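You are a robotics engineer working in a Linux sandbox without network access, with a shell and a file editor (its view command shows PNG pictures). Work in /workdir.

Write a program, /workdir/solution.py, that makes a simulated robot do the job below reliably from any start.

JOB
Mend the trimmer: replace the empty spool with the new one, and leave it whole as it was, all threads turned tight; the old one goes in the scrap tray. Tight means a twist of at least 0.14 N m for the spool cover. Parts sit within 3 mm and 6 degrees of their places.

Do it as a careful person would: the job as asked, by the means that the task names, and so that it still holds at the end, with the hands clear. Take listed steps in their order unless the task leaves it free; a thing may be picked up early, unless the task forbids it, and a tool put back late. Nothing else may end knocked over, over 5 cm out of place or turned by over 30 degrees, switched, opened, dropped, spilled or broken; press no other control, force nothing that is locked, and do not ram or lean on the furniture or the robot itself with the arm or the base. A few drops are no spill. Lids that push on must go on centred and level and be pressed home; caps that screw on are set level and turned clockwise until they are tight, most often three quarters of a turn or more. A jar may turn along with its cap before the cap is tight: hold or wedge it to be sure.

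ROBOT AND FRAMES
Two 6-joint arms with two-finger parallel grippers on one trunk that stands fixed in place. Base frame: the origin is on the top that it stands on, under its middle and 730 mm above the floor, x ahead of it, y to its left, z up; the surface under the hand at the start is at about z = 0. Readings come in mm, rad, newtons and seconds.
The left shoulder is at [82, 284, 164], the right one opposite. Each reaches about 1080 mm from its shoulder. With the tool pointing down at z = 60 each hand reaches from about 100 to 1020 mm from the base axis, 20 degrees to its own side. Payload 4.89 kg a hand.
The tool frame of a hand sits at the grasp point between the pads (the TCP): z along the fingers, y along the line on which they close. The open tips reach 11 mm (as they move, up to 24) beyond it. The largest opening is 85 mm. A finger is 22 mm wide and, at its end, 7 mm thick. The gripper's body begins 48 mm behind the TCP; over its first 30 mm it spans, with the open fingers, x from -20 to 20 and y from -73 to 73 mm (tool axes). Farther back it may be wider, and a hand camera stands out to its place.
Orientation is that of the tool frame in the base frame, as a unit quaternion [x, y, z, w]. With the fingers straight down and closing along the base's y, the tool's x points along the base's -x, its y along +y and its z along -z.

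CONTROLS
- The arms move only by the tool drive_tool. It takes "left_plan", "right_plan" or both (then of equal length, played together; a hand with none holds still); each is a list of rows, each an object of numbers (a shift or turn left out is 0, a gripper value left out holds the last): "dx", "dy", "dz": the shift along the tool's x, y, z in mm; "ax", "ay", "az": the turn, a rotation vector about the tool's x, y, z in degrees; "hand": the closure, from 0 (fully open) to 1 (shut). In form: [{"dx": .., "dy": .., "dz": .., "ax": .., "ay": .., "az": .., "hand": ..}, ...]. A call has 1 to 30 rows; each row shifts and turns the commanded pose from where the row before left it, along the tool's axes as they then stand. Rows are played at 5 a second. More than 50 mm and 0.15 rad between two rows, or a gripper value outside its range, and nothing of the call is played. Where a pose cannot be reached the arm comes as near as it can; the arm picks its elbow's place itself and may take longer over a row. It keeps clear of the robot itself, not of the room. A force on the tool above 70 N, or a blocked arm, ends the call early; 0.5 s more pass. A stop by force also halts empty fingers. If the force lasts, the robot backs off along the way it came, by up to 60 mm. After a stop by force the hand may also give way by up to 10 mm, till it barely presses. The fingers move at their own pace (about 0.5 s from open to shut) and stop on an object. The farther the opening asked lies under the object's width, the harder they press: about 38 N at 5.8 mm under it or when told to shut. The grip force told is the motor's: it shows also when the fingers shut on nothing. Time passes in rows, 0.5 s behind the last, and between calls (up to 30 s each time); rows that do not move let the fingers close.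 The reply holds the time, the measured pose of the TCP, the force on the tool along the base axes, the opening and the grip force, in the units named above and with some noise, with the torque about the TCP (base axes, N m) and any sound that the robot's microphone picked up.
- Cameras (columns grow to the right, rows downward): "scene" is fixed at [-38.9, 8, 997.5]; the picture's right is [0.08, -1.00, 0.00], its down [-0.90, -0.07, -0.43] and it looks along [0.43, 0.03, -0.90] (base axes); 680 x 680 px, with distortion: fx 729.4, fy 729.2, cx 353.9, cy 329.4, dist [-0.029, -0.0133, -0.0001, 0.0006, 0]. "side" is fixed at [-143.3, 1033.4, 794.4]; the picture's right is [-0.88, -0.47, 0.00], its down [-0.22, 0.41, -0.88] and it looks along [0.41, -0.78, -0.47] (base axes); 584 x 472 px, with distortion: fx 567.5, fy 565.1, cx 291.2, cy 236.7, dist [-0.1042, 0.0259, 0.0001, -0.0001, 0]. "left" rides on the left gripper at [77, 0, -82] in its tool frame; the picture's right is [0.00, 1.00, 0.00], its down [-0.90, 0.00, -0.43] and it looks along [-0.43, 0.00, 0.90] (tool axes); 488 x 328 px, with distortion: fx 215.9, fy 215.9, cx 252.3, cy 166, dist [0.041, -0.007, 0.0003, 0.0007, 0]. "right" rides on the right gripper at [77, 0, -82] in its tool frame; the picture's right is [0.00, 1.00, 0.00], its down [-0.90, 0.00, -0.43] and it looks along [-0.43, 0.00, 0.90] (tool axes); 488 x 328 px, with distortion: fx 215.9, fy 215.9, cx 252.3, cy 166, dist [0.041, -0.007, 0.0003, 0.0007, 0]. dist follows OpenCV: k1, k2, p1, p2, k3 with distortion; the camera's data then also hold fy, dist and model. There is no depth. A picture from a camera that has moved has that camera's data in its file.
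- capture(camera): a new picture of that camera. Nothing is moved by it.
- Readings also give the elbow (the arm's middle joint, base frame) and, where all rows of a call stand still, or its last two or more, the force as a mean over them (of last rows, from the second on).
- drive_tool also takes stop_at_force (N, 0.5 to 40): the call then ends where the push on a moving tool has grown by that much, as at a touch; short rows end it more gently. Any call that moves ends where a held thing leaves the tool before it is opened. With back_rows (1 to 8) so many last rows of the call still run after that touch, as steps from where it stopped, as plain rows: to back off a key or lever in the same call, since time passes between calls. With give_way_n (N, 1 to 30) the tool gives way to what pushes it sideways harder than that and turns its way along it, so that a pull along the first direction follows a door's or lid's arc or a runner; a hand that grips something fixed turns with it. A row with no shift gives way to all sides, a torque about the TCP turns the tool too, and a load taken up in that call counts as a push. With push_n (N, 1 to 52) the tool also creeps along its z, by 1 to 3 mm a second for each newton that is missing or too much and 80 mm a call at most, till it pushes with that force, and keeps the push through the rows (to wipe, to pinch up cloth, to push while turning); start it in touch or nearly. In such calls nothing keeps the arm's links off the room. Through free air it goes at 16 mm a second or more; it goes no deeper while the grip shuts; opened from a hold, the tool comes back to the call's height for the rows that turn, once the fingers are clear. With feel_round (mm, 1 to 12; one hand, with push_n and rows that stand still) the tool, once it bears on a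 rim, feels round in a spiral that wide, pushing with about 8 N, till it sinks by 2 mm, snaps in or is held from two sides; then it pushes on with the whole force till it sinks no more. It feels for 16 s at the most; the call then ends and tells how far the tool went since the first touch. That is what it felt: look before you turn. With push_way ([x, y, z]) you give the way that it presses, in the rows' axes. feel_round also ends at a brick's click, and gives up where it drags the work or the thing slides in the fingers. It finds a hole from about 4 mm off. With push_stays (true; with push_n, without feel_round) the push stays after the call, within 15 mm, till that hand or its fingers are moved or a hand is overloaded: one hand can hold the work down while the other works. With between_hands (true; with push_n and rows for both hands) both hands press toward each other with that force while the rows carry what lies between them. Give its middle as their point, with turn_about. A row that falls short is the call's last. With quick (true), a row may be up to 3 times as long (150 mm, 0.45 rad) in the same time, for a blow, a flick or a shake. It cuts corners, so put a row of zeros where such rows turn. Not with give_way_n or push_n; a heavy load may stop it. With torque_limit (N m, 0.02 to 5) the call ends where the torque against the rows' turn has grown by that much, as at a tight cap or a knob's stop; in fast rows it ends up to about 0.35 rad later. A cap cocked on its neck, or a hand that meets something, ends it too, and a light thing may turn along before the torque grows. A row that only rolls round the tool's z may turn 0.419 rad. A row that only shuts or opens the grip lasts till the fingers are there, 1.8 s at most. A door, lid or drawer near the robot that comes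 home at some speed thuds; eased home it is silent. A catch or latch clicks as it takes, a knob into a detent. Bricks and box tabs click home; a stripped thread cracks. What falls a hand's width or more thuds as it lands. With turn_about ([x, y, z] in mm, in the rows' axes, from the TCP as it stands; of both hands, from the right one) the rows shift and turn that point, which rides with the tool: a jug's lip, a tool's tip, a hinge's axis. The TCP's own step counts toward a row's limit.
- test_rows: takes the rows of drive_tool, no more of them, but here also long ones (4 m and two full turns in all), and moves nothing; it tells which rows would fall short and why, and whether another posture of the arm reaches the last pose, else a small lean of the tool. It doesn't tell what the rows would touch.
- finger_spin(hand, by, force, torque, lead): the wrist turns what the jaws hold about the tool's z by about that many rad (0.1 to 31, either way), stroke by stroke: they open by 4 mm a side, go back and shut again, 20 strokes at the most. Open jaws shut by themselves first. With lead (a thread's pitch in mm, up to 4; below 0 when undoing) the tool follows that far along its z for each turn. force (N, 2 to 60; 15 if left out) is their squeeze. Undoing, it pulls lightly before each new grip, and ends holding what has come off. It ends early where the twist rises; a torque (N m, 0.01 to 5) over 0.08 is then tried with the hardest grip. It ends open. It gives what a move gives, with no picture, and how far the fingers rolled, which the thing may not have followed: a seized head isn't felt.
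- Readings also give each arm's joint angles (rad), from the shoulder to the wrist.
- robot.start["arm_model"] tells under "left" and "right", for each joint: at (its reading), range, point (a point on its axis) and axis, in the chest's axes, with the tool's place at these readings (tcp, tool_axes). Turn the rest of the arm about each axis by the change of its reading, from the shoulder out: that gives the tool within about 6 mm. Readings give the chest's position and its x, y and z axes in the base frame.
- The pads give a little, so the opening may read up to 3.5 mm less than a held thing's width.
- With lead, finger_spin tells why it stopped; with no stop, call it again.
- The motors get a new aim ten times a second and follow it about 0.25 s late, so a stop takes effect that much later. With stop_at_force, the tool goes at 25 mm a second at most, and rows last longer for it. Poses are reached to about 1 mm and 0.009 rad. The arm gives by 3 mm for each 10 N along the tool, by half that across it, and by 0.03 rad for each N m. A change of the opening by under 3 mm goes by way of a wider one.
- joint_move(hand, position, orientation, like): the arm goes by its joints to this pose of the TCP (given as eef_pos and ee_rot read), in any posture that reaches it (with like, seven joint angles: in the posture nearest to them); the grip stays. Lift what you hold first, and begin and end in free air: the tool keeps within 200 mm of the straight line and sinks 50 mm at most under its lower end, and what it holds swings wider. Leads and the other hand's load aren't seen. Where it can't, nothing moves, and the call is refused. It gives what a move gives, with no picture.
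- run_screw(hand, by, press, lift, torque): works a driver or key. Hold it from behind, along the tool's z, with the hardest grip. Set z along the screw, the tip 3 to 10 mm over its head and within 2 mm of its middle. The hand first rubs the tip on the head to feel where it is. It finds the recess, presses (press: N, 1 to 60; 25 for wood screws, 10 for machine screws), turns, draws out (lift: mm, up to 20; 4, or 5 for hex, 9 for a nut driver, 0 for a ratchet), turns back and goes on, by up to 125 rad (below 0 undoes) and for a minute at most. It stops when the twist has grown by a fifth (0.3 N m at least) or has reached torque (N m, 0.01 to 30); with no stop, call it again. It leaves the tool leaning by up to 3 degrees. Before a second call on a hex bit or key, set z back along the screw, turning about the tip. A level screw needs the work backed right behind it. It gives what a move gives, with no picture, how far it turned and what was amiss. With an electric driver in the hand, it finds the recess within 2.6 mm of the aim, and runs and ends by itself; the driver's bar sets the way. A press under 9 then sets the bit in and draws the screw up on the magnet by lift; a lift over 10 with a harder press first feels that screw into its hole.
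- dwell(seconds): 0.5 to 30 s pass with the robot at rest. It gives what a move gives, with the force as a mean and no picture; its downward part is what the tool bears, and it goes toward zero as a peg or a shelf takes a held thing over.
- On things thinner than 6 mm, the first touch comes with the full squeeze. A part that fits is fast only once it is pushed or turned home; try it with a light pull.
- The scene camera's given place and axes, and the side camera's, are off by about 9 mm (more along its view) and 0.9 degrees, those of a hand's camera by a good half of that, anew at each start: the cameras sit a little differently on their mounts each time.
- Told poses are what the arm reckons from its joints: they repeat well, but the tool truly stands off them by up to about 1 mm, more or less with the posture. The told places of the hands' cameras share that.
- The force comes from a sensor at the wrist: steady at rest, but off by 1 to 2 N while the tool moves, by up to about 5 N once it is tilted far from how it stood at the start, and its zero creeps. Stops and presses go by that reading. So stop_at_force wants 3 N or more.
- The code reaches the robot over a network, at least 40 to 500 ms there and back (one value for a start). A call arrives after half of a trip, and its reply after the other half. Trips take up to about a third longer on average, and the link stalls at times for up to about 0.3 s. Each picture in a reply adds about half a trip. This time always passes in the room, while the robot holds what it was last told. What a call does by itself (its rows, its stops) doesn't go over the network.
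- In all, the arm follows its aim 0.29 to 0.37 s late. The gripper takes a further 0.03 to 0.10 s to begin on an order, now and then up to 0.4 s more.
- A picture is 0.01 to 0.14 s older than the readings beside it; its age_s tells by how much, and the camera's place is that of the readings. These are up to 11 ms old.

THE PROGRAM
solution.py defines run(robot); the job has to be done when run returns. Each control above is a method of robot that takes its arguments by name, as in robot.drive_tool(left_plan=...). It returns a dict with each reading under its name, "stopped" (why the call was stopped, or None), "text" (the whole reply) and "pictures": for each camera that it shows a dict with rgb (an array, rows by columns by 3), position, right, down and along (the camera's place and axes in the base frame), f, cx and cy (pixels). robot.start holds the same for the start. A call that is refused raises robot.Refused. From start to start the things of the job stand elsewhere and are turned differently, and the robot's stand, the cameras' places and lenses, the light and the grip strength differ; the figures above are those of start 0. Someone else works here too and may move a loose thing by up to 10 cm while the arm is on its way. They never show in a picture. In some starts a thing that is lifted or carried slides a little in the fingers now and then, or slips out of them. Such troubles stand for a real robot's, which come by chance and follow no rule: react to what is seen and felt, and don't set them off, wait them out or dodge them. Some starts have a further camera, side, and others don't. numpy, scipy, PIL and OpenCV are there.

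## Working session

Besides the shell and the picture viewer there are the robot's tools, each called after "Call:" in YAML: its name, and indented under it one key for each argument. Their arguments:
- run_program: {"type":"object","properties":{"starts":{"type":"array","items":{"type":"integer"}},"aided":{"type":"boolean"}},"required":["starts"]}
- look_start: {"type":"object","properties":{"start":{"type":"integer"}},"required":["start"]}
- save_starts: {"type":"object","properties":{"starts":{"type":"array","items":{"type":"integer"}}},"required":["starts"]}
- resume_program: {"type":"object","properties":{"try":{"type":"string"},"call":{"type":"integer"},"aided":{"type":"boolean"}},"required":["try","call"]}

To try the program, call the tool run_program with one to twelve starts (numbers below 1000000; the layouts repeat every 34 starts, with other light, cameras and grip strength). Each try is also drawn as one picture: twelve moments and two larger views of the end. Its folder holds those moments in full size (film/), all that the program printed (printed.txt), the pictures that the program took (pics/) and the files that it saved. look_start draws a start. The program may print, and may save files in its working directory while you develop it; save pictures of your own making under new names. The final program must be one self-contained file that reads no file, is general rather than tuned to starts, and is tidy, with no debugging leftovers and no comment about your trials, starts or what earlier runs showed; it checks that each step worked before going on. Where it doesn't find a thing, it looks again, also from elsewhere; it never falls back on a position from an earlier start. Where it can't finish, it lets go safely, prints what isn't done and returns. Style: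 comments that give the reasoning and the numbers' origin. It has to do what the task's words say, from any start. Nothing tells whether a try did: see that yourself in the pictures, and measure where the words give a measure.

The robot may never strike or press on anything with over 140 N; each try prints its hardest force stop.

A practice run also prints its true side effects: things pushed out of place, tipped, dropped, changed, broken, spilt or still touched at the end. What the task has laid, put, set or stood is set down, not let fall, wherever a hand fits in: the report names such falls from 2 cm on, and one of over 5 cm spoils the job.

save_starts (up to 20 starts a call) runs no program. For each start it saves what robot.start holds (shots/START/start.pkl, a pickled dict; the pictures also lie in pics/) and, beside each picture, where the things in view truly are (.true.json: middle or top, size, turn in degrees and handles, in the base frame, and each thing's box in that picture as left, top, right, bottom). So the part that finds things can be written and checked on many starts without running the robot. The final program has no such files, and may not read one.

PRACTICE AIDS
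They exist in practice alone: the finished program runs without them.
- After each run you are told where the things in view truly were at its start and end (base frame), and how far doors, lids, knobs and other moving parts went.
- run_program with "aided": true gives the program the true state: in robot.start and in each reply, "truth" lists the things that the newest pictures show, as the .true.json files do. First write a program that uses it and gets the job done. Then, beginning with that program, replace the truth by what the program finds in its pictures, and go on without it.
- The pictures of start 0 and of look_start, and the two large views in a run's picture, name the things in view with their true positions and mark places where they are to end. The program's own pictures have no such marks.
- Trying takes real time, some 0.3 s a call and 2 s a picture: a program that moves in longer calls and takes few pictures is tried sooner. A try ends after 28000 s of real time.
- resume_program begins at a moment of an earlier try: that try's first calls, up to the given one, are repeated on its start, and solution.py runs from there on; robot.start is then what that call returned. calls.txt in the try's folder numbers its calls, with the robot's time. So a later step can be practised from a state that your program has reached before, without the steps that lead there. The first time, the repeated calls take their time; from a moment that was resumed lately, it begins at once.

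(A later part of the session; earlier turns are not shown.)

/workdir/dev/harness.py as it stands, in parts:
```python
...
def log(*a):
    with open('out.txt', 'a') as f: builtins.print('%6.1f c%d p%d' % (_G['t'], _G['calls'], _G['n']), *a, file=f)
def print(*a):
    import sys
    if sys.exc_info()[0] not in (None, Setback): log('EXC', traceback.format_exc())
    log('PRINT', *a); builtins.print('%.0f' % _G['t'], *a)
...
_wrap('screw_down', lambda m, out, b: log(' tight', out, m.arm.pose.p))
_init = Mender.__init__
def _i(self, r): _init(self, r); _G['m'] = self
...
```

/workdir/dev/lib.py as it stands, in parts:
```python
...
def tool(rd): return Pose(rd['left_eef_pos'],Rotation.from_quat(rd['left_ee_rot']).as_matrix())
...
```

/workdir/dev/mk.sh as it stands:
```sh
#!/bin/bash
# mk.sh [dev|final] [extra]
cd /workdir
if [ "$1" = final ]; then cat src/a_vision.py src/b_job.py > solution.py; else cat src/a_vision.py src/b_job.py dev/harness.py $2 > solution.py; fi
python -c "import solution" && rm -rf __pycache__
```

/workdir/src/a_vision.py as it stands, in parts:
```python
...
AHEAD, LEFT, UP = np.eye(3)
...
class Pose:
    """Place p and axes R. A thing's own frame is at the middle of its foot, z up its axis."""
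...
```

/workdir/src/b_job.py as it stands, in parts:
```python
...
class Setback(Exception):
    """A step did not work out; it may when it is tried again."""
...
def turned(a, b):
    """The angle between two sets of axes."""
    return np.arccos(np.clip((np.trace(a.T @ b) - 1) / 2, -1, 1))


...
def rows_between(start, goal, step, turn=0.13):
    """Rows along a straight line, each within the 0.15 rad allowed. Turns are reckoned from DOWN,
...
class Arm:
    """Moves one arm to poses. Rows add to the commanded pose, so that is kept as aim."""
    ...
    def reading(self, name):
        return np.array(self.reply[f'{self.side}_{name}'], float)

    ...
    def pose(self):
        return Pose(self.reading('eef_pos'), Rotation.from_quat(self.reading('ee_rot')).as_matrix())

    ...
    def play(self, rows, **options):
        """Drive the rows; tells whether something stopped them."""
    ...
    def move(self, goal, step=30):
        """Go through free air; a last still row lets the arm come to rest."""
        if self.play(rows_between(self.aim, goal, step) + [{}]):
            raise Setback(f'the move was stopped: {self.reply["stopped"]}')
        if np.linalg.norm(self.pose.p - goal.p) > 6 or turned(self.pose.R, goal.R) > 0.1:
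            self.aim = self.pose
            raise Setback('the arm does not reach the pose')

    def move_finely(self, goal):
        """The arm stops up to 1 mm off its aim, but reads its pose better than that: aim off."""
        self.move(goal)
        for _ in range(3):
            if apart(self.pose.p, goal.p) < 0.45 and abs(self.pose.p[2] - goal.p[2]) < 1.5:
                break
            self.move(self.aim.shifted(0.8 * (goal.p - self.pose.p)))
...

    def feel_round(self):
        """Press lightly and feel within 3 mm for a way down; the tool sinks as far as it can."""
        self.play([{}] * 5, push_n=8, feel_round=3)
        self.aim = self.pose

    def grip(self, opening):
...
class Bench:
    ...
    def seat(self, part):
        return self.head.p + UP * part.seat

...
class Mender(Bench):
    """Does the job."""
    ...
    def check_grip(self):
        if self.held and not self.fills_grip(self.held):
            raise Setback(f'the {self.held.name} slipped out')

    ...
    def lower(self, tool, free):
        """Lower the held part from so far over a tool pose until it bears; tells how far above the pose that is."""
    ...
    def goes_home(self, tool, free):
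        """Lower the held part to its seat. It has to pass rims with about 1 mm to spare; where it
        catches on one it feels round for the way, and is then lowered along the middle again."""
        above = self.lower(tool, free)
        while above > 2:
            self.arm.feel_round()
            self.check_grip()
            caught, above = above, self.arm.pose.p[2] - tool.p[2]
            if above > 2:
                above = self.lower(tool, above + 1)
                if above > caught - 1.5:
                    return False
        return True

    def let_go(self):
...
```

View /workdir/view/a.png

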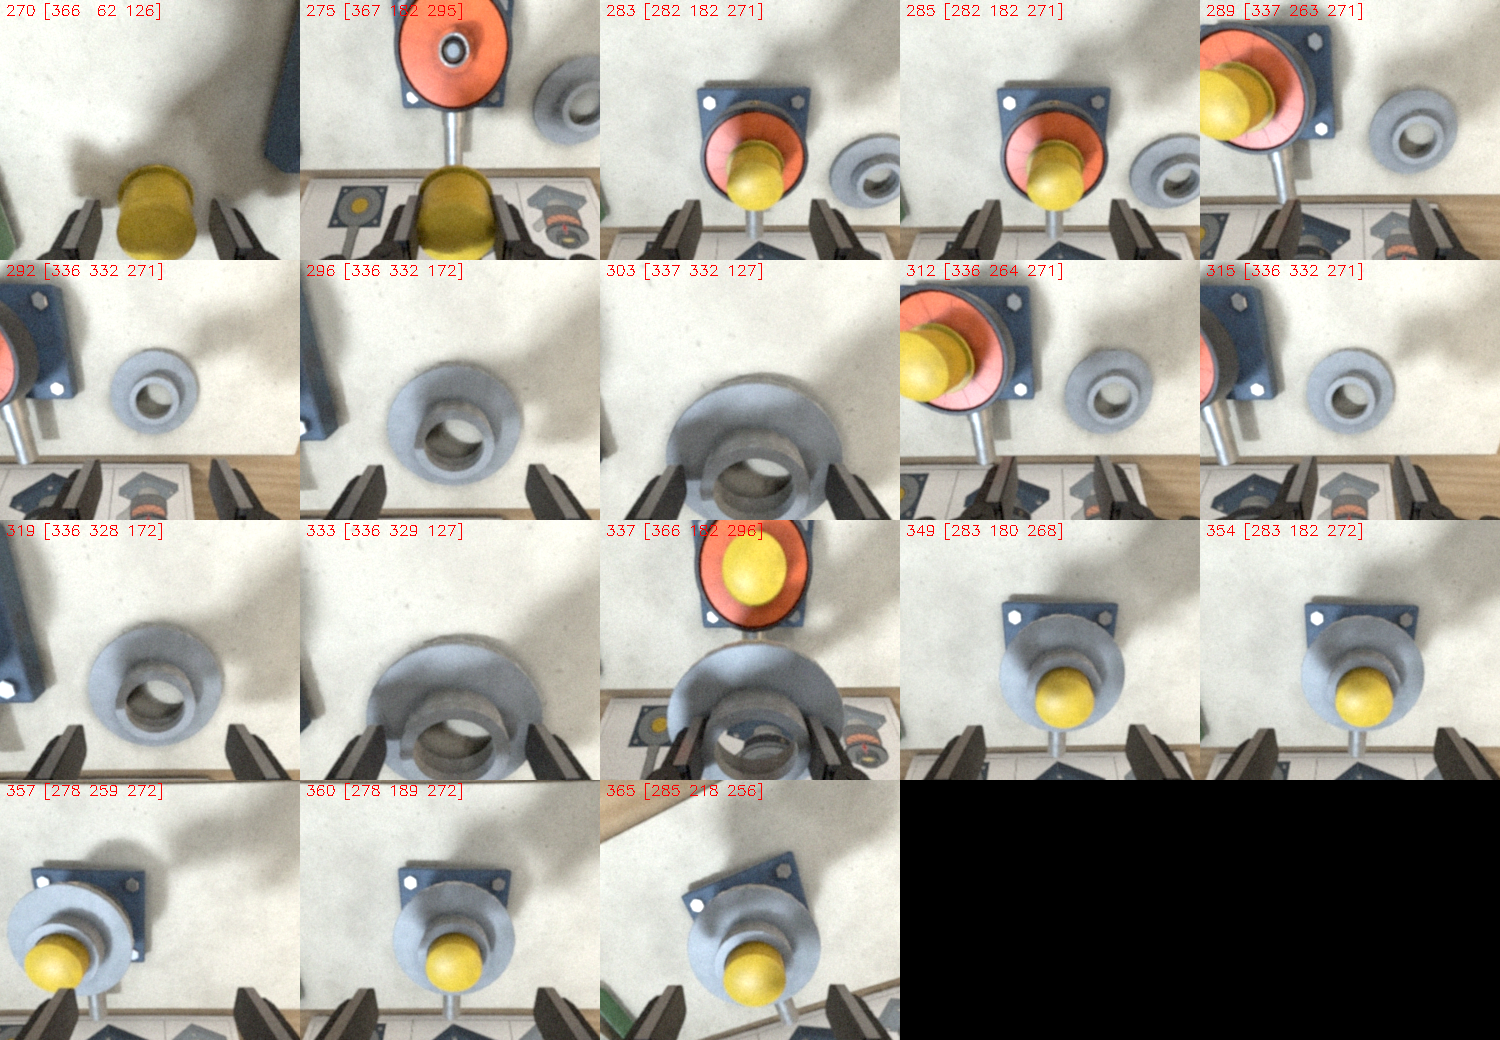

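```bash
cd /workdir && cat > solution.py <<'E'
def run(robot):
    print(robot.start['text'][:900])
E
```

```text
(no output)
```

Call:
resume_program:
  try: "030_start111"
  call: 306

```text
start 111: the program ran to its end; ended at 518 s after 0 calls; force stops 0; side effects: head cover is still touched; picture: runs/031_start111/film.png
truly, at the start (base frame, mm): new spool middle [262.0, 32.0, 35.0], turned -17.0 degrees; bump button middle [360.0, 180.0, 129.0], turned -90.0 degrees; spool cover middle [360.0, 180.0, 107.0], turned -90.0 degrees; scrap tray top [425.0, -95.0, 16.0], turned 90.0 degrees; scrap tray middle [425.0, -95.0, 27.0], turned -90.0 degrees; grease tin middle [670.0, -240.0, 31.0], turned -90.0 degrees; hand cleaner tin middle [660.0, -360.0, 50.0], turned -90.0 degrees; leaflet middle [621.0, 173.0, 133.0], turned -90.0 degrees
truly, at the end (base frame, mm): new spool middle [360.0, 181.0, 93.0], turned -16.0 degrees; bump button middle [361.0, 181.0, 129.0], turned -90.0 degrees; spool cover middle [360.0, 180.0, 116.0], turned 102.0 degrees; empty spool middle [428.0, -95.0, 39.0], turned -90.0 degrees; scrap tray top [425.0, -95.0, 16.0], turned 90.0 degrees; trimmer head middle [395.0, 180.0, 72.0], turned -90.0 degrees; cream work board middle [365.0, 180.0, 6.0], turned -90.0 degrees; leaflet middle [621.0, 173.0, 133.0], turned -90.0 degrees; scrap tray middle [425.0, -95.0, 27.0], turned -90.0 degrees
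time: 518.1
left_eef_pos: [359.0, 180.3, 132.9]
left_ee_rot: [0.002, 1.0, 0.0, 0.002]
left_ft_force: [0.3, 0.4, -1.5]
left_torque: [-0.08, 0.09, 0.0]
left_gripper_width: 55.1
left_grasp_force: 44.7
left_joint angles: [0.319, -0.175, 0.0, 2.304, 2.133, 1.571, 0.316]
left_elbow: [-11.9, 437.0, 583.0]
right_eef_pos: [399.9, -399.9, 500.0]
right_ee_rot: [0.0, 1.0, 0.0, 0.001]
right_ft_force: [0.0, 0.3, -0.6]
right_torque: [-0.03, 0.02, -0.01]
right_gripper_width: 85.3
right_grasp_force: 0.0
right_joint angles: [-0.346, -0.33, 0.0, 1.436, 1.108, 1.571, -0.346]
right_elbow: [-66.9, -367.1, 566.0]
left joints allow a turn about the tool's z of: [3.316, -2.618]
chest position: [0.1, 0.1, 163.9]
chest axes: [[1.0, 0.0, 0.0], [0.0, 1.0, 0.0], [0.0, 0.0, 1.0]]
stopped in row 18 (left hand): the force on the tool changed by as much as was asked; the commanded pose now lies on the row's line, as far
```

Call:
resume_program:
  try: "030_start111"
  call: 307

```text
start 111: the program ran to its end; ended at 535 s after 0 calls; force stops 0; side effects: head cover is still touched; picture: runs/032_start111/film.png
truly, at the start (base frame, mm): new spool middle [262.0, 32.0, 35.0], turned -17.0 degrees; bump button middle [360.0, 180.0, 129.0], turned -90.0 degrees; spool cover middle [360.0, 180.0, 107.0], turned -90.0 degrees; scrap tray top [425.0, -95.0, 16.0], turned 90.0 degrees; scrap tray middle [425.0, -95.0, 27.0], turned -90.0 degrees; grease tin middle [670.0, -240.0, 31.0], turned -90.0 degrees; hand cleaner tin middle [660.0, -360.0, 50.0], turned -90.0 degrees; leaflet middle [621.0, 173.0, 133.0], turned -90.0 degrees
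truly, at the end (base frame, mm): new spool middle [356.0, 188.0, 93.0], turned -18.0 degrees; bump button middle [357.0, 187.0, 129.0], turned -90.0 degrees; spool cover middle [356.0, 187.0, 112.0], turned 101.0 degrees; empty spool middle [428.0, -95.0, 39.0], turned -90.0 degrees; scrap tray top [425.0, -95.0, 16.0], turned 90.0 degrees; trimmer head middle [391.0, 187.0, 72.0], turned -92.0 degrees; cream work board middle [365.0, 180.0, 6.0], turned -90.0 degrees; leaflet middle [621.0, 173.0, 133.0], turned -90.0 degrees; scrap tray middle [425.0, -95.0, 27.0], turned -90.0 degrees
time: 535.0
left_eef_pos: [354.7, 187.7, 129.0]
left_ee_rot: [0.011, 1.0, 0.003, 0.001]
left_ft_force: [-2.0, -1.8, 8.6]
left_mean force: [-0.58, -0.04, 5.36]
left_torque: [-0.41, 0.14, -0.04]
left_gripper_width: 55.1
left_grasp_force: 44.8
left_joint angles: [0.305, -0.188, 0.0, 2.327, 2.138, 1.576, 0.283]
left_elbow: [-18.0, 437.1, 581.1]
right_eef_pos: [399.7, -399.9, 500.1]
right_ee_rot: [0.0, 1.0, 0.0, 0.001]
right_ft_force: [-0.4, -0.6, -1.5]
right_mean force: [-0.1, 0.11, -1.09]
right_torque: [0.09, -0.07, -0.02]
right_gripper_width: 85.3
right_grasp_force: 0.1
right_joint angles: [-0.346, -0.33, 0.0, 1.436, 1.108, 1.571, -0.346]
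right_elbow: [-66.9, -366.9, 566.1]
left joints allow a turn about the tool's z of: [3.316, -2.618]
the left tool went since the first touch: [-4.2, 7.4, -1.0]
chest position: [0.1, 0.1, 163.9]
chest axes: [[1.0, 0.0, 0.0001], [0.0, 1.0, 0.0], [-0.0001, 0
```

```bash
cd /workdir && cp dev/final_v5.py solution.py && for f in runs/02[4-9]_*/out.txt; do awk -v f=${f:5:11} '/ lower /{l[n++]=$0} / home /{ if(n>1 || 1){ s=""; for(i=0;i<n;i++){ split(l[i],a,"above "); split(a[2],b," "); if (l[i] ~ /(70\.|116\.|110\.|96\.) *\]/) s=s" "b[1]}; print f,$5,$6,$7,$8,"|",s}; n=0}' $f; done | awk -F'|' '{split($2,a," "); if (a[1]>1.0) print; else ok++} END{print ok" plain"}'; grep -h "does not reach" -B2 runs/02[4-9]_*/out.txt | cut -c1-170; grep -n "" runs/030_start102/calls.txt | awk '{print $2,$4}' | sed -n '290,330p' | tr '\n' ';'
```

```text
024_start32 cover True -1.2  |  37.1 22.8 2.5
024_start35 cover True -0.2  |  22.0
025_start4/ new spool True -0.6 |  59.6
025_start5/ new spool True -0.5 |  59.5
026_start41 new spool True -0.5 |  60.4
026_start42 new spool True -0.3 |  59.7
026_start42 button True -0.4  |  5.5
026_start42 cover True -0.1  |  4.1
026_start45 new spool True -0.3 |  12.7
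026_start45 button True -0.5  |  5.0
026_start45 cover True -0.9  |  21.1
026_start46 cover False 3.1  |  19.2 3.5 3.1
027_start48 cover True -1.1  |  3.3
027_start49 new spool True -0.3 |  59.4
027_start49 spring True -0.8  |  12.8
027_start49 cover True -0.7  |  3.3
027_start50 new spool True -0.1 |  61.2
027_start51 spring True -1.0  |  13.3
027_start52 spring True -2.9  |  13.6
027_start54 spring True -0.6  |  15.5
028_start56 new spool True 1.1 |  61.5
028_start58 spring False 13.3  |  15.2 13.7 13.3
028_start58 spring False 13.1  |  14.4 13.1
029_start56 new spool False 4.3 |  66.4 6.5 4.9 4.3
029_start56 new spool True -0.7 |  59.4
029_start56 cover True -1.1  |  3.3
029_start58 new spool True -2.7 |  9.7
029_start58 button True -0.8  |  5.3
029_start58 cover True -0.8  |  15.3 -0.8
92 plain
 306.5 c142 p22  lower new spool [361.22 129.32  70.  ] above 60.4 off [0.69 0.18] yaw -0 lean 0
 328.5 c143 p22  home new spool True -0.5
 332.4 c145 p22 PRINT put the new spool on: the arm does not reach the pose
--
 207.3 c97 p15   support review head 0.76 err [0.59 1.45 0.  ]
 222.0 c107 p15  closed spring 20.0 [ 0.01 -0.   26.2 ] F [-0.3  0.4  0.2] yaw -0 lean 0 swivel -0
 232.4 c112 p15 PRINT take the spring off: the arm does not reach the pose
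461.1 drive_tool;464.1 drive_tool;465.2 drive_tool;466.3 drive_tool;467.4 drive_tool;468.4 drive_tool;469.5 drive_tool;470.5 drive_tool;471.6 drive_tool;472.7 drive_tool;474.0 drive_tool;475.4 drive_tool;481.5 drive_tool;483.4 drive_tool;490.0 drive_tool;491.1 drive_tool;492.2 drive_tool;493.6 drive_tool;495.7 drive_tool;499.6 drive_tool;499.7 capture;501.3 drive_tool;505.2 drive_tool;506.5 drive_tool;507.5 drive_tool;508.6 drive_tool;509.7 drive_tool;510.8 drive_tool;513.9 drive_tool;514.9 drive_tool;516.0 drive_tool;517.0 drive_tool;518.1 drive_tool;519.2 drive_tool;520.2 drive_tool;521.3 drive_tool;522.4 drive_tool;523.6 drive_tool;525.1 drive_tool;531.6 drive_tool;533.5 drive_tool;
```

```bash
cd /workdir && awk '$2>472 && $2<500' runs/030_start102/calls.txt | tr '\n' ';'; awk '$2>222 && $2<234' runs/029_start56/calls.txt | tr '\n' ';'; cat > solution.py <<'E'
def run(robot):
    def show(r): print(r['time'], r['left_eef_pos'], r['left_ee_rot'], r['left_ft_force'], r['left_gripper_width'], r['stopped'], [l for l in r['text'].split('\n') if ':' not in l or 'row' in l or 'short' in l])
    show(robot.start)
    if abs(robot.start['time'] - 518.1) < 1:
        show(robot.drive_tool(left_plan=[{}] * 3, push_n=8))
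    show(robot.drive_tool(left_plan=[{}] * 2))
E
```

```text
299 472.7 s drive_tool;300 474.0 s drive_tool;301 475.4 s drive_tool;302 481.5 s drive_tool;303 483.4 s drive_tool;304 490.0 s drive_tool;305 491.1 s drive_tool;306 492.2 s drive_tool;307 493.6 s drive_tool;308 495.7 s drive_tool;309 499.6 s drive_tool;310 499.7 s capture;117 224.0 s drive_tool;118 224.1 s test_rows;119 225.8 s drive_tool;120 228.8 s drive_tool;121 230.9 s drive_tool;122 232.4 s drive_tool;123 233.5 s drive_tool;
```

Call:
resume_program:
  try: "030_start111"
  call: 306

```text
start 111: the program ran to its end; ended at 521 s after 2 calls; force stops 0; side effects: head cover is still touched; picture: runs/033_start111/film.png
truly, at the start (base frame, mm): new spool middle [262.0, 32.0, 35.0], turned -17.0 degrees; bump button middle [360.0, 180.0, 129.0], turned -90.0 degrees; spool cover middle [360.0, 180.0, 107.0], turned -90.0 degrees; scrap tray top [425.0, -95.0, 16.0], turned 90.0 degrees; scrap tray middle [425.0, -95.0, 27.0], turned -90.0 degrees; grease tin middle [670.0, -240.0, 31.0], turned -90.0 degrees; hand cleaner tin middle [660.0, -360.0, 50.0], turned -90.0 degrees; leaflet middle [621.0, 173.0, 133.0], turned -90.0 degrees
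truly, at the end (base frame, mm): new spool middle [360.0, 181.0, 93.0], turned -16.0 degrees; bump button middle [361.0, 181.0, 129.0], turned -89.0 degrees; spool cover middle [360.0, 180.0, 112.0], turned 102.0 degrees; empty spool middle [428.0, -95.0, 39.0], turned -90.0 degrees; scrap tray top [425.0, -95.0, 16.0], turned 90.0 degrees; trimmer head middle [395.0, 180.0, 72.0], turned -90.0 degrees; cream work board middle [365.0, 180.0, 6.0], turned -90.0 degrees; leaflet middle [621.0, 173.0, 133.0], turned -90.0 degrees; scrap tray middle [425.0, -95.0, 27.0], turned -90.0 degrees
518.1 [359.0, 180.3, 132.9] [0.002, 1.0, 0.0, 0.002] [0.3, 0.4, -1.5] 55.1 stopped in row 18 (left hand): the force on the tool changed by as much as was asked; the commanded pose now lies on the row's line, as far along as the tool got ["stopped in row 18 (left hand): the force on the tool changed by as much as was asked; the commanded pose now lies on the row's line, as far along as the tool got"]
519.6 [358.5, 180.5, 129.0] [0.002, 1.0, 0.001, 0.004] [-5.2, 2.0, 10.8] 55.1 None []
520.9 [358.5, 180.5, 129.0] [0.002, 1.0, 0.001, 0.003] [-5.0, 2.0, 10.3] 55.1 None []
```

Call:
resume_program:
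  try: "030_start102"
  call: 303

```text
start 102: the program ran to its end; ended at 484 s after 1 calls; force stops 0; side effects: none; picture: runs/034_start102/film.png
truly, at the start (base frame, mm): new spool middle [290.0, -59.0, 35.0], turned 31.0 degrees; bump button middle [360.0, 130.0, 129.0], turned -90.0 degrees; spool cover middle [360.0, 130.0, 107.0], turned -90.0 degrees; scrap tray top [425.0, -145.0, 16.0], turned 90.0 degrees; leaflet middle [619.0, 52.0, 133.0], turned -90.0 degrees; trimmer head middle [395.0, 130.0, 72.0], turned -90.0 degrees; cream work board middle [365.0, 130.0, 6.0], turned -90.0 degrees; scrap tray middle [425.0, -145.0, 27.0], turned -90.0 degrees; grease tin middle [670.0, -290.0, 31.0], turned -90.0 degrees; hand cleaner tin middle [660.0, -410.0, 50.0], turned -90.0 degrees
truly, at the end (base frame, mm): new spool middle [358.0, 132.0, 93.0], turned 31.0 degrees; bump button middle [358.0, 132.0, 129.0], turned -90.0 degrees; spool cover middle [358.0, 132.0, 110.0], turned -125.0 degrees; empty spool middle [427.0, -144.0, 39.0], turned -90.0 degrees; scrap tray top [425.0, -145.0, 16.0], turned 90.0 degrees; trimmer head middle [393.0, 132.0, 72.0], turned -90.0 degrees; cream work board middle [365.0, 130.0, 6.0], turned -90.0 degrees; leaflet middle [619.0, 52.0, 133.0], turned -90.0 degrees; scrap tray middle [425.0, -145.0, 27.0], turned -90.0 degrees
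483.4 [357.5, 131.1, 128.6] [0.802, 0.597, -0.003, 0.0] [0.3, 0.4, 0.0] 77.6 None []
484.4 [357.5, 131.1, 128.6] [0.802, 0.597, -0.003, 0.0] [0.0, 0.5, -0.1] 77.6 None []
```

Call:
resume_program:
  try: "030_start102"
  call: 304

```text
start 102: the program ran to its end; ended at 491 s after 1 calls; force stops 0; side effects: none; picture: runs/035_start102/film.png
truly, at the start (base frame, mm): new spool middle [290.0, -59.0, 35.0], turned 31.0 degrees; bump button middle [360.0, 130.0, 129.0], turned -90.0 degrees; spool cover middle [360.0, 130.0, 107.0], turned -90.0 degrees; scrap tray top [425.0, -145.0, 16.0], turned 90.0 degrees; leaflet middle [619.0, 52.0, 133.0], turned -90.0 degrees; trimmer head middle [395.0, 130.0, 72.0], turned -90.0 degrees; cream work board middle [365.0, 130.0, 6.0], turned -90.0 degrees; scrap tray middle [425.0, -145.0, 27.0], turned -90.0 degrees; grease tin middle [670.0, -290.0, 31.0], turned -90.0 degrees; hand cleaner tin middle [660.0, -410.0, 50.0], turned -90.0 degrees
truly, at the end (base frame, mm): bump button middle [358.0, 132.0, 129.0], turned -90.0 degrees; spool cover middle [358.0, 132.0, 110.0], turned -125.0 degrees; empty spool middle [427.0, -144.0, 39.0], turned -90.0 degrees; scrap tray top [425.0, -145.0, 16.0], turned 90.0 degrees; trimmer head middle [393.0, 132.0, 72.0], turned -90.0 degrees; cream work board middle [365.0, 130.0, 6.0], turned -90.0 degrees; leaflet middle [619.0, 52.0, 133.0], turned -90.0 degrees; scrap tray middle [425.0, -145.0, 27.0], turned -90.0 degrees
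490.0 [355.7, 129.3, 124.5] [0.818, -0.576, -0.001, 0.002] [0.4, 0.8, 0.2] 77.6 None []
491.1 [355.7, 129.3, 124.5] [0.817, -0.577, -0.001, 0.002] [0.1, 0.6, -0.2] 77.6 None []
```

```bash
cd /workdir && python - <<'E'
def sub(s,a,b):
    assert s.count(a)==1,(s.count(a),a); return s.replace(a,b)
p='src/b_job.py'; s=open(p).read()
s=sub(s,'''        """Go through free air; a last still row lets the arm come to rest."""
        if self.play(rows_between(self.aim, goal, step) + [{}]):
            raise Setback(f'the move was stopped: {self.reply["stopped"]}')
        if np.linalg.norm(self.pose.p - goal.p) > 6 or turned(self.pose.R, goal.R) > 0.1:
            self.aim = self.pose
            raise Setback('the arm does not reach the pose')
''','''        """Go through free air; a last still row lets the arm come to rest.

        Poses are reached to about 1 mm. More than that shows that a push has left the commanded
        pose elsewhere than it is taken to be, and the reading puts that right.
        """
        if self.play(rows_between(self.aim, goal, step) + [{}]):
            raise Setback(f'the move was stopped: {self.reply["stopped"]}')
        miss, twist = np.linalg.norm(self.pose.p - goal.p), turned(self.pose.R, goal.R)
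        if miss > 2 or twist > 0.03:
            self.aim = self.pose
        if miss > 10 or twist > 0.1:
            raise Setback('the arm does not reach the pose')
''')
s=sub(s,'''    def feel_round(self):
        """Press lightly and feel within 3 mm for a way down; the tool sinks as far as it can."""
        self.play([{}] * 5, push_n=8, feel_round=3)
        self.aim = self.pose
''','''    def press(self, **options):
        """Sink as far as a push of 8 N goes. The arm gives by 2.4 mm under it, so its aim lies deeper."""
        self.play([{}] * 5, push_n=8, **options)
        self.aim = self.pose @ Pose(2.4 * UP)
''')
s=sub(s,'''        """Lower the held part to its seat. It has to pass rims with about 1 mm to spare; where it
        catches on one it feels round for the way, and is then lowered along the middle again."""
        above = self.lower(tool, free)
        while above > 2:
            self.arm.feel_round()
            self.check_grip()
            caught, above = above, self.arm.pose.p[2] - tool.p[2]
            if above > 2:
                above = self.lower(tool, above + 1)
                if above > caught - 1.5:
                    return False
        return True
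''','''        """Lower the held part to its seat; tells whether it got there.

        It has to pass rims with about 1 mm to spare. Where it catches on one, a light push may
        ease it over. Only then it feels round for the way, as that can drag the head along.
        """
        above, caught = self.lower(tool, free), np.inf
        while 2 < above < caught - 1.5:
            caught = above
            for options in ({}, {'feel_round': 3}):
                self.arm.press(**options)
                self.check_grip()
                above = self.arm.pose.p[2] - tool.p[2]
                if above <= 2:
                    return True
                if above < caught - 4:  # it is past this rim
                    break
            above = self.lower(tool, above + 1)
        return above <= 2
''')
open(p,'w').write(s)
p='dev/harness.py'; s=open(p).read()
s=s.replace("_init = Mender.__init__","""_press = Arm.press
def _pr(self, **o):
    a = self.pose.p; _press(self, **o); log('  press', o, a, '->', self.pose.p - a, 'F', self.reading('ft_force'))
Arm.press = _pr
_move = Arm.move
def _mv(self, goal, step=30):
    _move(self, goal, step)
    if np.linalg.norm(self.pose.p - goal.p) > 2: log('  resync', self.pose.p - goal.p)
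Arm.move = _mv
_init = Mender.__init__""")
open(p,'w').write(s)
E
dev/mk.sh dev
```

```text
(no output)
```

Call:
run_program:
  starts: [102,111,45,49,46,51]
  aided: true

```text
start 102: the program ran to its end; ended at 491 s after 311 calls; force stops 0; side effects: none; picture: runs/036_start102/film.png
truly, at the start (base frame, mm): new spool middle [290.0, -59.0, 35.0], turned 31.0 degrees; bump button middle [360.0, 130.0, 129.0], turned -90.0 degrees; spool cover middle [360.0, 130.0, 107.0], turned -90.0 degrees; scrap tray top [425.0, -145.0, 16.0], turned 90.0 degrees; leaflet middle [619.0, 52.0, 133.0], turned -90.0 degrees; trimmer head middle [395.0, 130.0, 72.0], turned -90.0 degrees; cream work board middle [365.0, 130.0, 6.0], turned -90.0 degrees; scrap tray middle [425.0, -145.0, 27.0], turned -90.0 degrees; grease tin middle [670.0, -290.0, 31.0], turned -90.0 degrees; hand cleaner tin middle [660.0, -410.0, 50.0], turned -90.0 degrees
truly, at the end (base frame, mm): new spool middle [359.0, 130.0, 93.0], turned 32.0 degrees; bump button middle [359.0, 131.0, 129.0], turned -99.0 degrees; spool cover middle [359.0, 131.0, 107.0], turned -97.0 degrees; empty spool middle [427.0, -144.0, 39.0], turned -90.0 degrees; scrap tray top [425.0, -145.0, 16.0], turned 90.0 degrees; scrap tray middle [425.0, -145.0, 27.0], turned -90.0 degrees; leaflet middle [619.0, 52.0, 133.0], turned -90.0 degrees; trimmer head middle [394.0, 131.0, 72.0], turned -90.0 degrees; grease tin middle [670.0, -290.0, 31.0], turned -90.0 degrees; blue t-shirt middle [333.0, -453.0, 48.0], its own corners (two of the hem, then the upper outer ends) [[427.0, -444.0, 8.0], [323.0, -472.0, 6.0], [414.0, -324.0, 16.0], [402.0, -512.0, 5.0]], the middle of its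 top edge [223.0, -420.0, 9.0], 12% lying open; washing basket middle [325.0, -430.0, 43.0], turned -90.0 degrees; cream work board middle [365.0, 130.0, 6.0], turned -90.0 degrees; hand cleaner tin middle [660.0, -410.0, 50.0], turned -90.0 degrees
491 The trimmer is mended.

start 111: the program ran to its end; ended at 572 s after 322 calls; force stops 0; side effects: none; picture: runs/036_start111/film.png
truly, at the start (base frame, mm): new spool middle [262.0, 32.0, 35.0], turned -17.0 degrees; bump button middle [360.0, 180.0, 129.0], turned -90.0 degrees; spool cover middle [360.0, 180.0, 107.0], turned -90.0 degrees; scrap tray top [425.0, -95.0, 16.0], turned 90.0 degrees; scrap tray middle [425.0, -95.0, 27.0], turned -90.0 degrees; grease tin middle [670.0, -240.0, 31.0], turned -90.0 degrees; hand cleaner tin middle [660.0, -360.0, 50.0], turned -90.0 degrees; leaflet middle [621.0, 173.0, 133.0], turned -90.0 degrees
truly, at the end (base frame, mm): new spool middle [360.0, 181.0, 93.0], turned -17.0 degrees; bump button middle [361.0, 181.0, 129.0], turned -100.0 degrees; spool cover middle [360.0, 180.0, 107.0], turned -88.0 degrees; empty spool middle [428.0, -95.0, 39.0], turned -90.0 degrees; scrap tray top [425.0, -95.0, 16.0], turned 90.0 degrees; scrap tray middle [425.0, -95.0, 27.0], turned -90.0 degrees; trimmer head middle [395.0, 180.0, 72.0], turned -90.0 degrees; leaflet middle [621.0, 173.0, 133.0], turned -90.0 degrees; grease tin middle [670.0, -240.0, 31.0], turned -90.0 degrees; cream work board middle [365.0, 180.0, 6.0], turned -90.0 degrees; blue t-shirt middle [333.0, -403.0, 48.0], its own corners (two of the hem, then the upper outer ends) [[427.0, -394.0, 8.0], [323.0, -422.0, 6.0], [414.0, -274.0, 16.0], [402.0, -462.0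, 5.0]], the middle of its top edge [223.0, -370.0, 9.0], 12% lying open; washing basket middle [325.0, -380.0, 43.0], turned -90.0 degrees
572 The trimmer is mended.

start 45: the program ran to its end; ended at 610 s after 387 calls; force stops 0; side effects: none; picture: runs/036_start45/film.png
truly, at the start (base frame, mm): new spool middle [208.0, -81.0, 32.0], turned -62.0 degrees; bump button middle [360.0, 80.0, 129.0], turned -90.0 degrees; spool cover middle [360.0, 80.0, 107.0], turned -90.0 degrees; scrap tray top [425.0, -195.0, 16.0], turned 90.0 degrees; leaflet middle [626.0, 80.0, 133.0], turned -90.0 degrees; grease tin middle [670.0, -340.0, 31.0], turned -90.0 degrees; scrap tray middle [425.0, -195.0, 27.0], turned -90.0 degrees; hand cleaner tin middle [660.0, -460.0, 50.0], turned -90.0 degrees; blue t-shirt middle [333.0, -502.0, 48.0], its own corners (two of the hem, then the upper outer ends) [[427.0, -494.0, 8.0], [323.0, -521.0, 6.0], [414.0, -373.0, 16.0], [403.0, -562.0, 5.0]], the middle of its top edge [223.0, -470.0, 9.0], 12% lying open; washing basket middle [325.0, -480.0, 43.0], turned -90.0 degrees; grinding paste tin middle [630.0, -570.0, 24.0], turned -90.0 degrees; trimmer head middle [395.0, 80.0, 72.0], turned -90.0 degrees; cream work board middle [365.0, 80.0, 6.0], turned -90.0 degrees
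truly, at the end (base frame, mm): new spool middle [360.0, 82.0, 93.0], turned -85.0 degrees; bump button middle [360.0, 82.0, 129.0], turned -91.0 degrees; spool cover middle [359.0, 82.0, 107.0], turned -91.0 degrees; empty spool middle [427.0, -195.0, 39.0], turned -90.0 degrees; scrap tray top [425.0, -195.0, 16.0], turned 90.0 degrees; scrap tray middle [425.0, -195.0, 27.0], turned -90.0 degrees; trimmer head middle [394.0, 81.0, 72.0], turned -91.0 degrees; grease tin middle [670.0, -340.0, 31.0], turned -90.0 degrees; leaflet middle [626.0, 80.0, 133.0], turned -90.0 degrees; blue t-shirt middle [333.0, -502.0, 48.0], its own corners (two of the hem, then the upper outer ends) [[427.0, -494.0, 8.0], [323.0, -521.0, 6.0], [414.0, -373.0, 16.0], [403.0, -562.0, 5.0]], the middle of its top edge [223.0, -470.0, 9.0], 12% lying open; washing basket middle [325.0, -480.0, 43.0], turned -90.0 degrees; cream work board middle [365.0, 80.0, 6.0], turned -90.0 degrees; hand cleaner tin middle [660.0, -460.0, 50.0], turned -90.0 degrees
291 put the new spool on: the new spool was askew in the hand, and is set down for a new grip
306 put the new spool on: the new spool is no longer where it was seen
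610 The trimmer is mended.

start 49: the program ran to its end; ended at 822 s after 502 calls; force stops 0; side effects: none; picture: runs/036_start49/film.png
truly, at the start (base frame, mm): new spool middle [235.0, 15.0, 35.0], turned -161.0 degrees; bump button middle [360.0, 80.0, 129.0], turned -90.0 degrees; spool cover middle [360.0, 80.0, 107.0], turned -90.0 degrees; scrap tray top [425.0, -195.0, 16.0], turned 90.0 degrees; leaflet middle [619.0, 92.0, 133.0], turned -91.0 degrees; scrap tray middle [425.0, -195.0, 27.0], turned -90.0 degrees; trimmer head middle [395.0, 80.0, 72.0], turned -90.0 degrees; grease tin middle [670.0, -340.0, 31.0], turned -90.0 degrees; cream work board middle [365.0, 80.0, 6.0], turned -90.0 degrees
truly, at the end (base frame, mm): new spool middle [360.0, 79.0, 93.0], turned -178.0 degrees; bump button middle [361.0, 79.0, 129.0], turned -84.0 degrees; spool cover middle [360.0, 80.0, 107.0], turned -97.0 degrees; empty spool middle [425.0, -197.0, 39.0], turned -90.0 degrees; scrap tray top [425.0, -195.0, 16.0], turned 90.0 degrees; scrap tray middle [425.0, -195.0, 27.0], turned -90.0 degrees; trimmer head middle [395.0, 80.0, 72.0], turned -90.0 degrees; grease tin middle [670.0, -340.0, 31.0], turned -90.0 degrees; leaflet middle [619.0, 92.0, 133.0], turned -91.0 degrees; blue t-shirt middle [333.0, -503.0, 48.0], its own corners (two of the hem, then the upper outer ends) [[427.0, -494.0, 8.0], [323.0, -522.0, 6.0], [414.0, -374.0, 16.0], [402.0, -562.0, 5.0]], the middle of its top edge [223.0, -470.0, 9.0], 12% lying open; cream work board middle [365.0, 80.0, 6.0], turned -90.0 degrees; washing basket middle [325.0, -480.0, 43.0], turned -90.0 degrees
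328 put the spring on: the spring is no longer where it was seen
363 put the spring on: the hand does not get to the spring
395 put the spring on: the hand does not get to the spring
506 put the spring on: the spring is not to be seen
564 put the spring on: the spring was askew in the hand, and is set down for a new grip
822 The trimmer is mended.

start 46: the program ran to its end; ended at 889 s after 506 calls; force stops 0; side effects: none; picture: runs/036_start46/film.png
truly, at the start (base frame, mm): new spool middle [407.0, 55.0, 35.0], turned 177.0 degrees; bump button middle [360.0, 180.0, 129.0], turned -90.0 degrees; spool cover middle [360.0, 180.0, 107.0], turned -90.0 degrees; scrap tray top [425.0, -95.0, 16.0], turned 90.0 degrees; scrap tray middle [425.0, -95.0, 27.0], turned -90.0 degrees; grease tin middle [670.0, -240.0, 31.0], turned -90.0 degrees; leaflet middle [624.0, 135.0, 133.0], turned -88.0 degrees; hand cleaner tin middle [660.0, -360.0, 50.0], turned -90.0 degrees; trimmer head middle [395.0, 180.0, 72.0], turned -90.0 degrees; cream work board middle [365.0, 180.0, 6.0], turned -90.0 degrees
truly, at the end (base frame, mm): new spool middle [360.0, 179.0, 93.0], turned -149.0 degrees; bump button middle [359.0, 179.0, 129.0], turned 177.0 degrees; spool cover middle [360.0, 180.0, 107.0], turned -92.0 degrees; empty spool middle [427.0, -97.0, 39.0], turned -90.0 degrees; scrap tray top [425.0, -95.0, 16.0], turned 90.0 degrees; scrap tray middle [425.0, -95.0, 27.0], turned -90.0 degrees; leaflet middle [624.0, 135.0, 133.0], turned -88.0 degrees; trimmer head middle [395.0, 180.0, 72.0], turned -90.0 degrees; grease tin middle [670.0, -240.0, 31.0], turned -90.0 degrees; blue t-shirt middle [333.0, -403.0, 48.0], its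 own corners (two of the hem, then the upper outer ends) [[427.0, -394.0, 8.0], [323.0, -422.0, 6.0], [414.0, -274.0, 16.0], [402.0, -462.0, 5.0]], the middle of its top edge [223.0, -370.0, 9.0], 12% lying open; washing basket middle [325.0, -380.0, 43.0], turned -90.0 degrees; cream work board middle [365.0, 180.0, 6.0], turned -90.0 degrees; hand cleaner tin middle [660.0, -360.0, 50.0], turned -90.0 degrees
298 put the new spool on: the move was stopped: stopped in row 11 (left hand): the held thing left the tool; the commanded pose is now the measured one
448 put the button on: the move was stopped: stopped in row 8 (left hand): the held thing left the tool; the commanded pose is now the measured one
518 put the button on: the button was askew in the hand, and is set down for a new grip
553 put the button on: the button is not between the fingers
613 put the button on: the button was askew in the hand, and is set down for a new grip
669 put the button on: the button was askew in the hand, and is set down for a new grip
889 The trimmer is mended.

start 51: the program ran to its end; ended at 673 s after 383 calls; force stops 0; side effects: none; picture: runs/036_start51/film.png
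truly, at the start (base frame, mm): new spool middle [218.0, -17.0, 34.0], turned 130.0 degrees; bump button middle [360.0, 130.0, 129.0], turned -90.0 degrees; spool cover middle [360.0, 130.0, 107.0], turned -90.0 degrees; scrap tray top [425.0, -145.0, 16.0], turned 90.0 degrees; scrap tray middle [425.0, -145.0, 27.0], turned -90.0 degrees; grease tin middle [670.0, -290.0, 31.0], turned -90.0 degrees; hand cleaner tin middle [660.0, -410.0, 50.0], turned -90.0 degrees; leaflet middle [619.0, 132.0, 133.0], turned -91.0 degrees; blue t-shirt middle [333.0, -453.0, 48.0], its own corners (two of the hem, then the upper outer ends) [[427.0, -444.0, 8.0], [323.0, -472.0, 6.0], [414.0, -324.0, 16.0], [402.0, -512.0, 5.0]], the middle of its top edge [223.0, -420.0, 9.0], 12% lying open; washing basket middle [325.0, -430.0, 43.0], turned -90.0 degrees
truly, at the end (base frame, mm): new spool middle [360.0, 129.0, 93.0], turned 88.0 degrees; bump button middle [360.0, 129.0, 129.0], turned -92.0 degrees; spool cover middle [360.0, 130.0, 107.0], turned -92.0 degrees; empty spool middle [428.0, -145.0, 39.0], turned -90.0 degrees; scrap tray top [425.0, -145.0, 16.0], turned 90.0 degrees; scrap tray middle [425.0, -145.0, 27.0], turned -90.0 degrees; trimmer head middle [395.0, 130.0, 72.0], turned -90.0 degrees; grease tin middle [670.0, -290.0, 31.0], turned -90.0 degrees; leaflet middle [619.0, 132.0, 133.0], turned -91.0 degrees; blue t-shirt middle [333.0, -453.0, 48.0], its own corners (two of the hem, then the upper outer ends) [[427.0, -444.0, 8.0], [323.0, -472.0, 6.0], [414.0, -324.0, 16.0], [402.0, -512.0, 5.0]], the middle of its top edge [223.0, -420.0, 9.0], 12% lying open; washing basket middle [325.0, -430.0, 43.0], turned -90.0 degrees; cream work board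 middle [365.0, 130.0, 6.0], turned -90.0 degrees
303 put the new spool on: the move was stopped: stopped in row 9 (left hand): the held thing left the tool; the commanded pose is now the measured one
357 put the new spool on: the new spool was askew in the hand, and is set down for a new grip
673 The trimmer is mended.
```

```bash
cd /workdir && grep -l EXC runs/036*/out.txt; grep -h "press\|resync\| home " runs/036_*/out.txt | cut -c8-140 | grep -v "home.*True -" ; echo; awk '$1>322 && $1<565' runs/036_start49/out.txt | cut -c1-165
```

```text
c158 p27   resync [-1.12  1.24  1.19]
c263 p46   resync [ 0.36 -0.01 -2.  ]
c42 p9   resync [ 0.99 -1.74 -0.6 ]
c157 p27   resync [-0.14 -0.54 -1.93]
c238 p43   press {} [360.1 180.8 131.8] -> [-1.  -0.3 -4. ] F [-4.5  1.5  7.1]
c274 p46   resync [-0.03  0.45 -1.96]
c189 p31   press {} [361.1  81.7 143.3] -> [ 0.2  0.  -9.1] F [-0.3 -3.8  1.2]
c192 p31   resync [-0.39  0.03  2.34]
c53 p10   resync [-1.25 -0.51 -1.6 ]
c156 p26   press {} [360.3 180.  183.4] -> [ -0.4  -0.3 -13.6] F [ 0.5  0.2 -0.4]
c157 p26   resync [-0.34  0.05  2.6 ]
c179 p31   resync [ 1.34 -1.24 -1.  ]
c191 p33  home spring True 0.1
c352 p61   resync [ 1.22 -1.66 -0.4 ]
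c421 p72   resync [-0.05 -0.14 -2.  ]
c443 p73   resync [ 2.62  1.11 -0.5 ]
c109 p14   resync [-1.48 -0.48 -1.4 ]
c204 p37   resync [ 0.18  2.11 -1.  ]
c258 p63   resync [ 0.38  0.71 -2.1 ]
c297 p70   resync [ 0.71 -0.22 -1.89]
c308 p72   resync [-0.37  1.64  1.29]
c372 p86   press {} [359.8  78.7 132.8] -> [ 0.  -0.1 -0.4] F [-1.5 -1.3  6.7]
c373 p86   press {'feel_round': 3} [359.8  78.6 132.4] -> [-0.6  1.5 -3.8] F [ 0.4 -1.3  1.8]
c375 p86   resync [ 0.08 -0.04  2.11]
c405 p89   resync [-1.01 -0.6  -1.76]
c422 p90   resync [ 2.18  0.56 -0.2 ]
c221 p37   press {} [360.9 128.5 156. ] -> [-0.6  0.4 -7.2] F [-0.1 -0.2  1.4]
c222 p37   resync [-0.09 -0.04  2.1 ]
c224 p37  home spring True 0.7
c339 p55   resync [ 2.63  0.61 -0.4 ]

 328.2 c160 p27  ranked spring 3 w 20 0.12 err [-44.22  66.47   0.  ] tilt 0/0 at [469.0, -112.0, 23.0] other [(0.03, [452, -44, 21])] 0.7s
 328.2 c160 p27 PRINT put the spring on: the spring is no longer where it was seen
 339.0 c167 p29  ranked spring 2 w 150 0.51 err [-1.35 -0.6   0.06] tilt 0/0 at [469.0, -112.0, 23.0] other [(0.24, [474, -143, 31])] 1.7s
 345.0 c171 p31  ranked spring 2 w 150 0.38 err [-1.01 -0.81 -0.01] tilt 0/0 at [469.0, -112.0, 23.0] other [(0.26, [375, -146, 21])] 1.7s
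 354.5 c175 p32  ranked spring 3 w 20 0.40 err [-1.15 -0.86 -0.03] tilt 0/0 at [469.0, -112.0, 23.0] other [] 0.7s
 363.4 c180 p32   stop drive_tool row 8 F by as much as was asked; the com [468.1, -113.5, 63.7] [-0.2, -0.3, 1.9] [0.07, 0.06, 0.03] 42.0
 363.4 c180 p32 PRINT put the spring on: the hand does not get to the spring
 374.9 c187 p34  ranked spring 2 w 150 0.43 err [-1.48 -0.81  0.02] tilt 0/0 at [469.0, -112.0, 23.0] other [(0.25, [372, -147, 21])] 1.7s
 386.0 c191 p35  ranked spring 3 w 20 0.41 err [-1.32 -0.65 -0.02] tilt 0/0 at [469.0, -112.0, 23.0] other [] 0.7s
 394.9 c196 p35   stop drive_tool row 8 F by as much as was asked; the com [467.8, -112.8, 64.0] [-0.3, 1.8, 2.0] [-0.15, 0.04, 0.02] 42.0
 394.9 c196 p35 PRINT put the spring on: the hand does not get to the spring
 408.0 c203 p37  ranked spring 2 w 150 0.39 err [-1.3  -0.82  0.03] tilt 0/0 at [469.0, -112.0, 23.0] other [(0.24, [374, -146, 21])] 1.6s
 412.3 c204 p37   resync [ 0.18  2.11 -1.  ]
 414.6 c207 p39  ranked spring 2 w 400 0.40 err [  1.98  -3.57 -12.  ] tilt 0/0 at [469.0, -112.0, 23.0] other [(0.3, [355, 81, 111])] 2.1s
 421.2 c211 p41  ranked spring 2 w 400 0.40 err [ -0.08  -0.84 -11.99] tilt 0/0 at [469.0, -112.0, 23.0] other [(0.28, [476, -145, 21])] 1.9s
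 428.1 c215 p43  ranked spring 2 w 400 0.50 err [-1.2  -1.36  0.  ] tilt 0/0 at [469.0, -112.0, 23.0] other [(0.32, [419, -468, 21])] 2.7s
 435.9 c219 p45  ranked spring 2 w 150 0.36 err [-1.13 -0.88 -0.04] tilt 0/0 at [469.0, -112.0, 23.0] other [(0.27, [373, -147, 21])] 1.6s
 443.4 c223 p47  ranked spring 2 w 400 0.49 err [-0.85 -1.38  0.03] tilt 0/0 at [469.0, -112.0, 23.0] other [(0.24, [494, 409, 10])] 2.1s
 450.5 c227 p49  ranked spring 2 w 150 0.42 err [-1.29 -0.93  0.01] tilt 0/0 at [469.0, -112.0, 23.0] other [(0.29, [373, -147, 22])] 1.6s
 457.9 c231 p51  ranked spring 2 w 400 0.45 err [-1.   -1.31 -0.  ] tilt 0/0 at [469.0, -112.0, 23.0] other [(0.34, [357, 76, 112])] 2.6s
 465.3 c235 p53  ranked spring 2 w 150 0.28 err [-118.04  191.31  102.66] tilt 18/0 at [469.0, -112.0, 23.0] other [(0.19, [321, -44, 26])] 1.9s
 472.8 c239 p55  ranked spring 2 w 400 0.27 err [-240.56 -146.71  -12.01] tilt 0/0 at [469.0, -112.0, 23.0] other [(0.26, [336, -471, 10])] 2.9s
 481.7 c243 p57  ranked spring 2 w 400 0.26 err [ -10.54 -127.45   -9.64] tilt 13/0 at [469.0, -112.0, 23.0] other [(0.25, [102, 374, 12])] 2.9s
 490.8 c247 p59  ranked spring 2 w 400 0.24 (no truth) [422.99 118.61  10.01] tilt 0 other [(0.23, [528, 292, 9])] 2.1s
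 497.9 c251 p61  ranked spring 2 w 400 0.28 err [-161.43  187.27   85.2 ] tilt 92/0 at [469.0, -112.0, 23.0] other [(0.24, [233, 415, 9])] 2.9s
 505.7 c255 p63  ranked spring 2 w 400 0.25 err [-239.25  524.3   -10.21] tilt 13/0 at [469.0, -112.0, 23.0] other [(0.23, [338, 106, 134])] 2.7s
 505.7 c255 p63 PRINT put the spring on: the spring is not to be seen
 515.8 c258 p63   resync [ 0.38  0.71 -2.1 ]
 517.9 c261 p65  ranked spring 2 w 150 0.46 err [-1.41 -0.64 -0.01] tilt 0/0 at [469.0, -112.0, 23.0] other [(0.25, [370, -148, 22])] 1.6s
 527.8 c265 p66  ranked spring 3 w 20 0.48 err [-1.22 -0.63 -0.03] tilt 0/0 at [469.0, -112.0, 23.0] other [] 0.6s
 541.4 c274 p67   support pick_up spring 0.62 err [-1.03 -0.79 -0.03] tilt 0/0 at [469.0, -112.0, 23.0]
 543.5 c275 p67  closed spring 20.1 [-6.11  0.   30.19] F [ 1.1  0.2 -0.8] yaw 75 lean 39 swivel -39
 560.8 c281 p67   stop drive_tool row 15 F by as much as was asked; the co [443.9, -54.3, 39.7] [0.6, -1.0, 2.3] [-0.02, -0.08, 0.0] 19.2
 560.8 c281 p67  lower spring [433.86 -44.19  12.  ] above 0.4 off [-0.   -0.06] yaw -45 lean 39
 564.3 c283 p67 PRINT put the spring on: the spring was askew in the hand, and is set down for a new grip
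```

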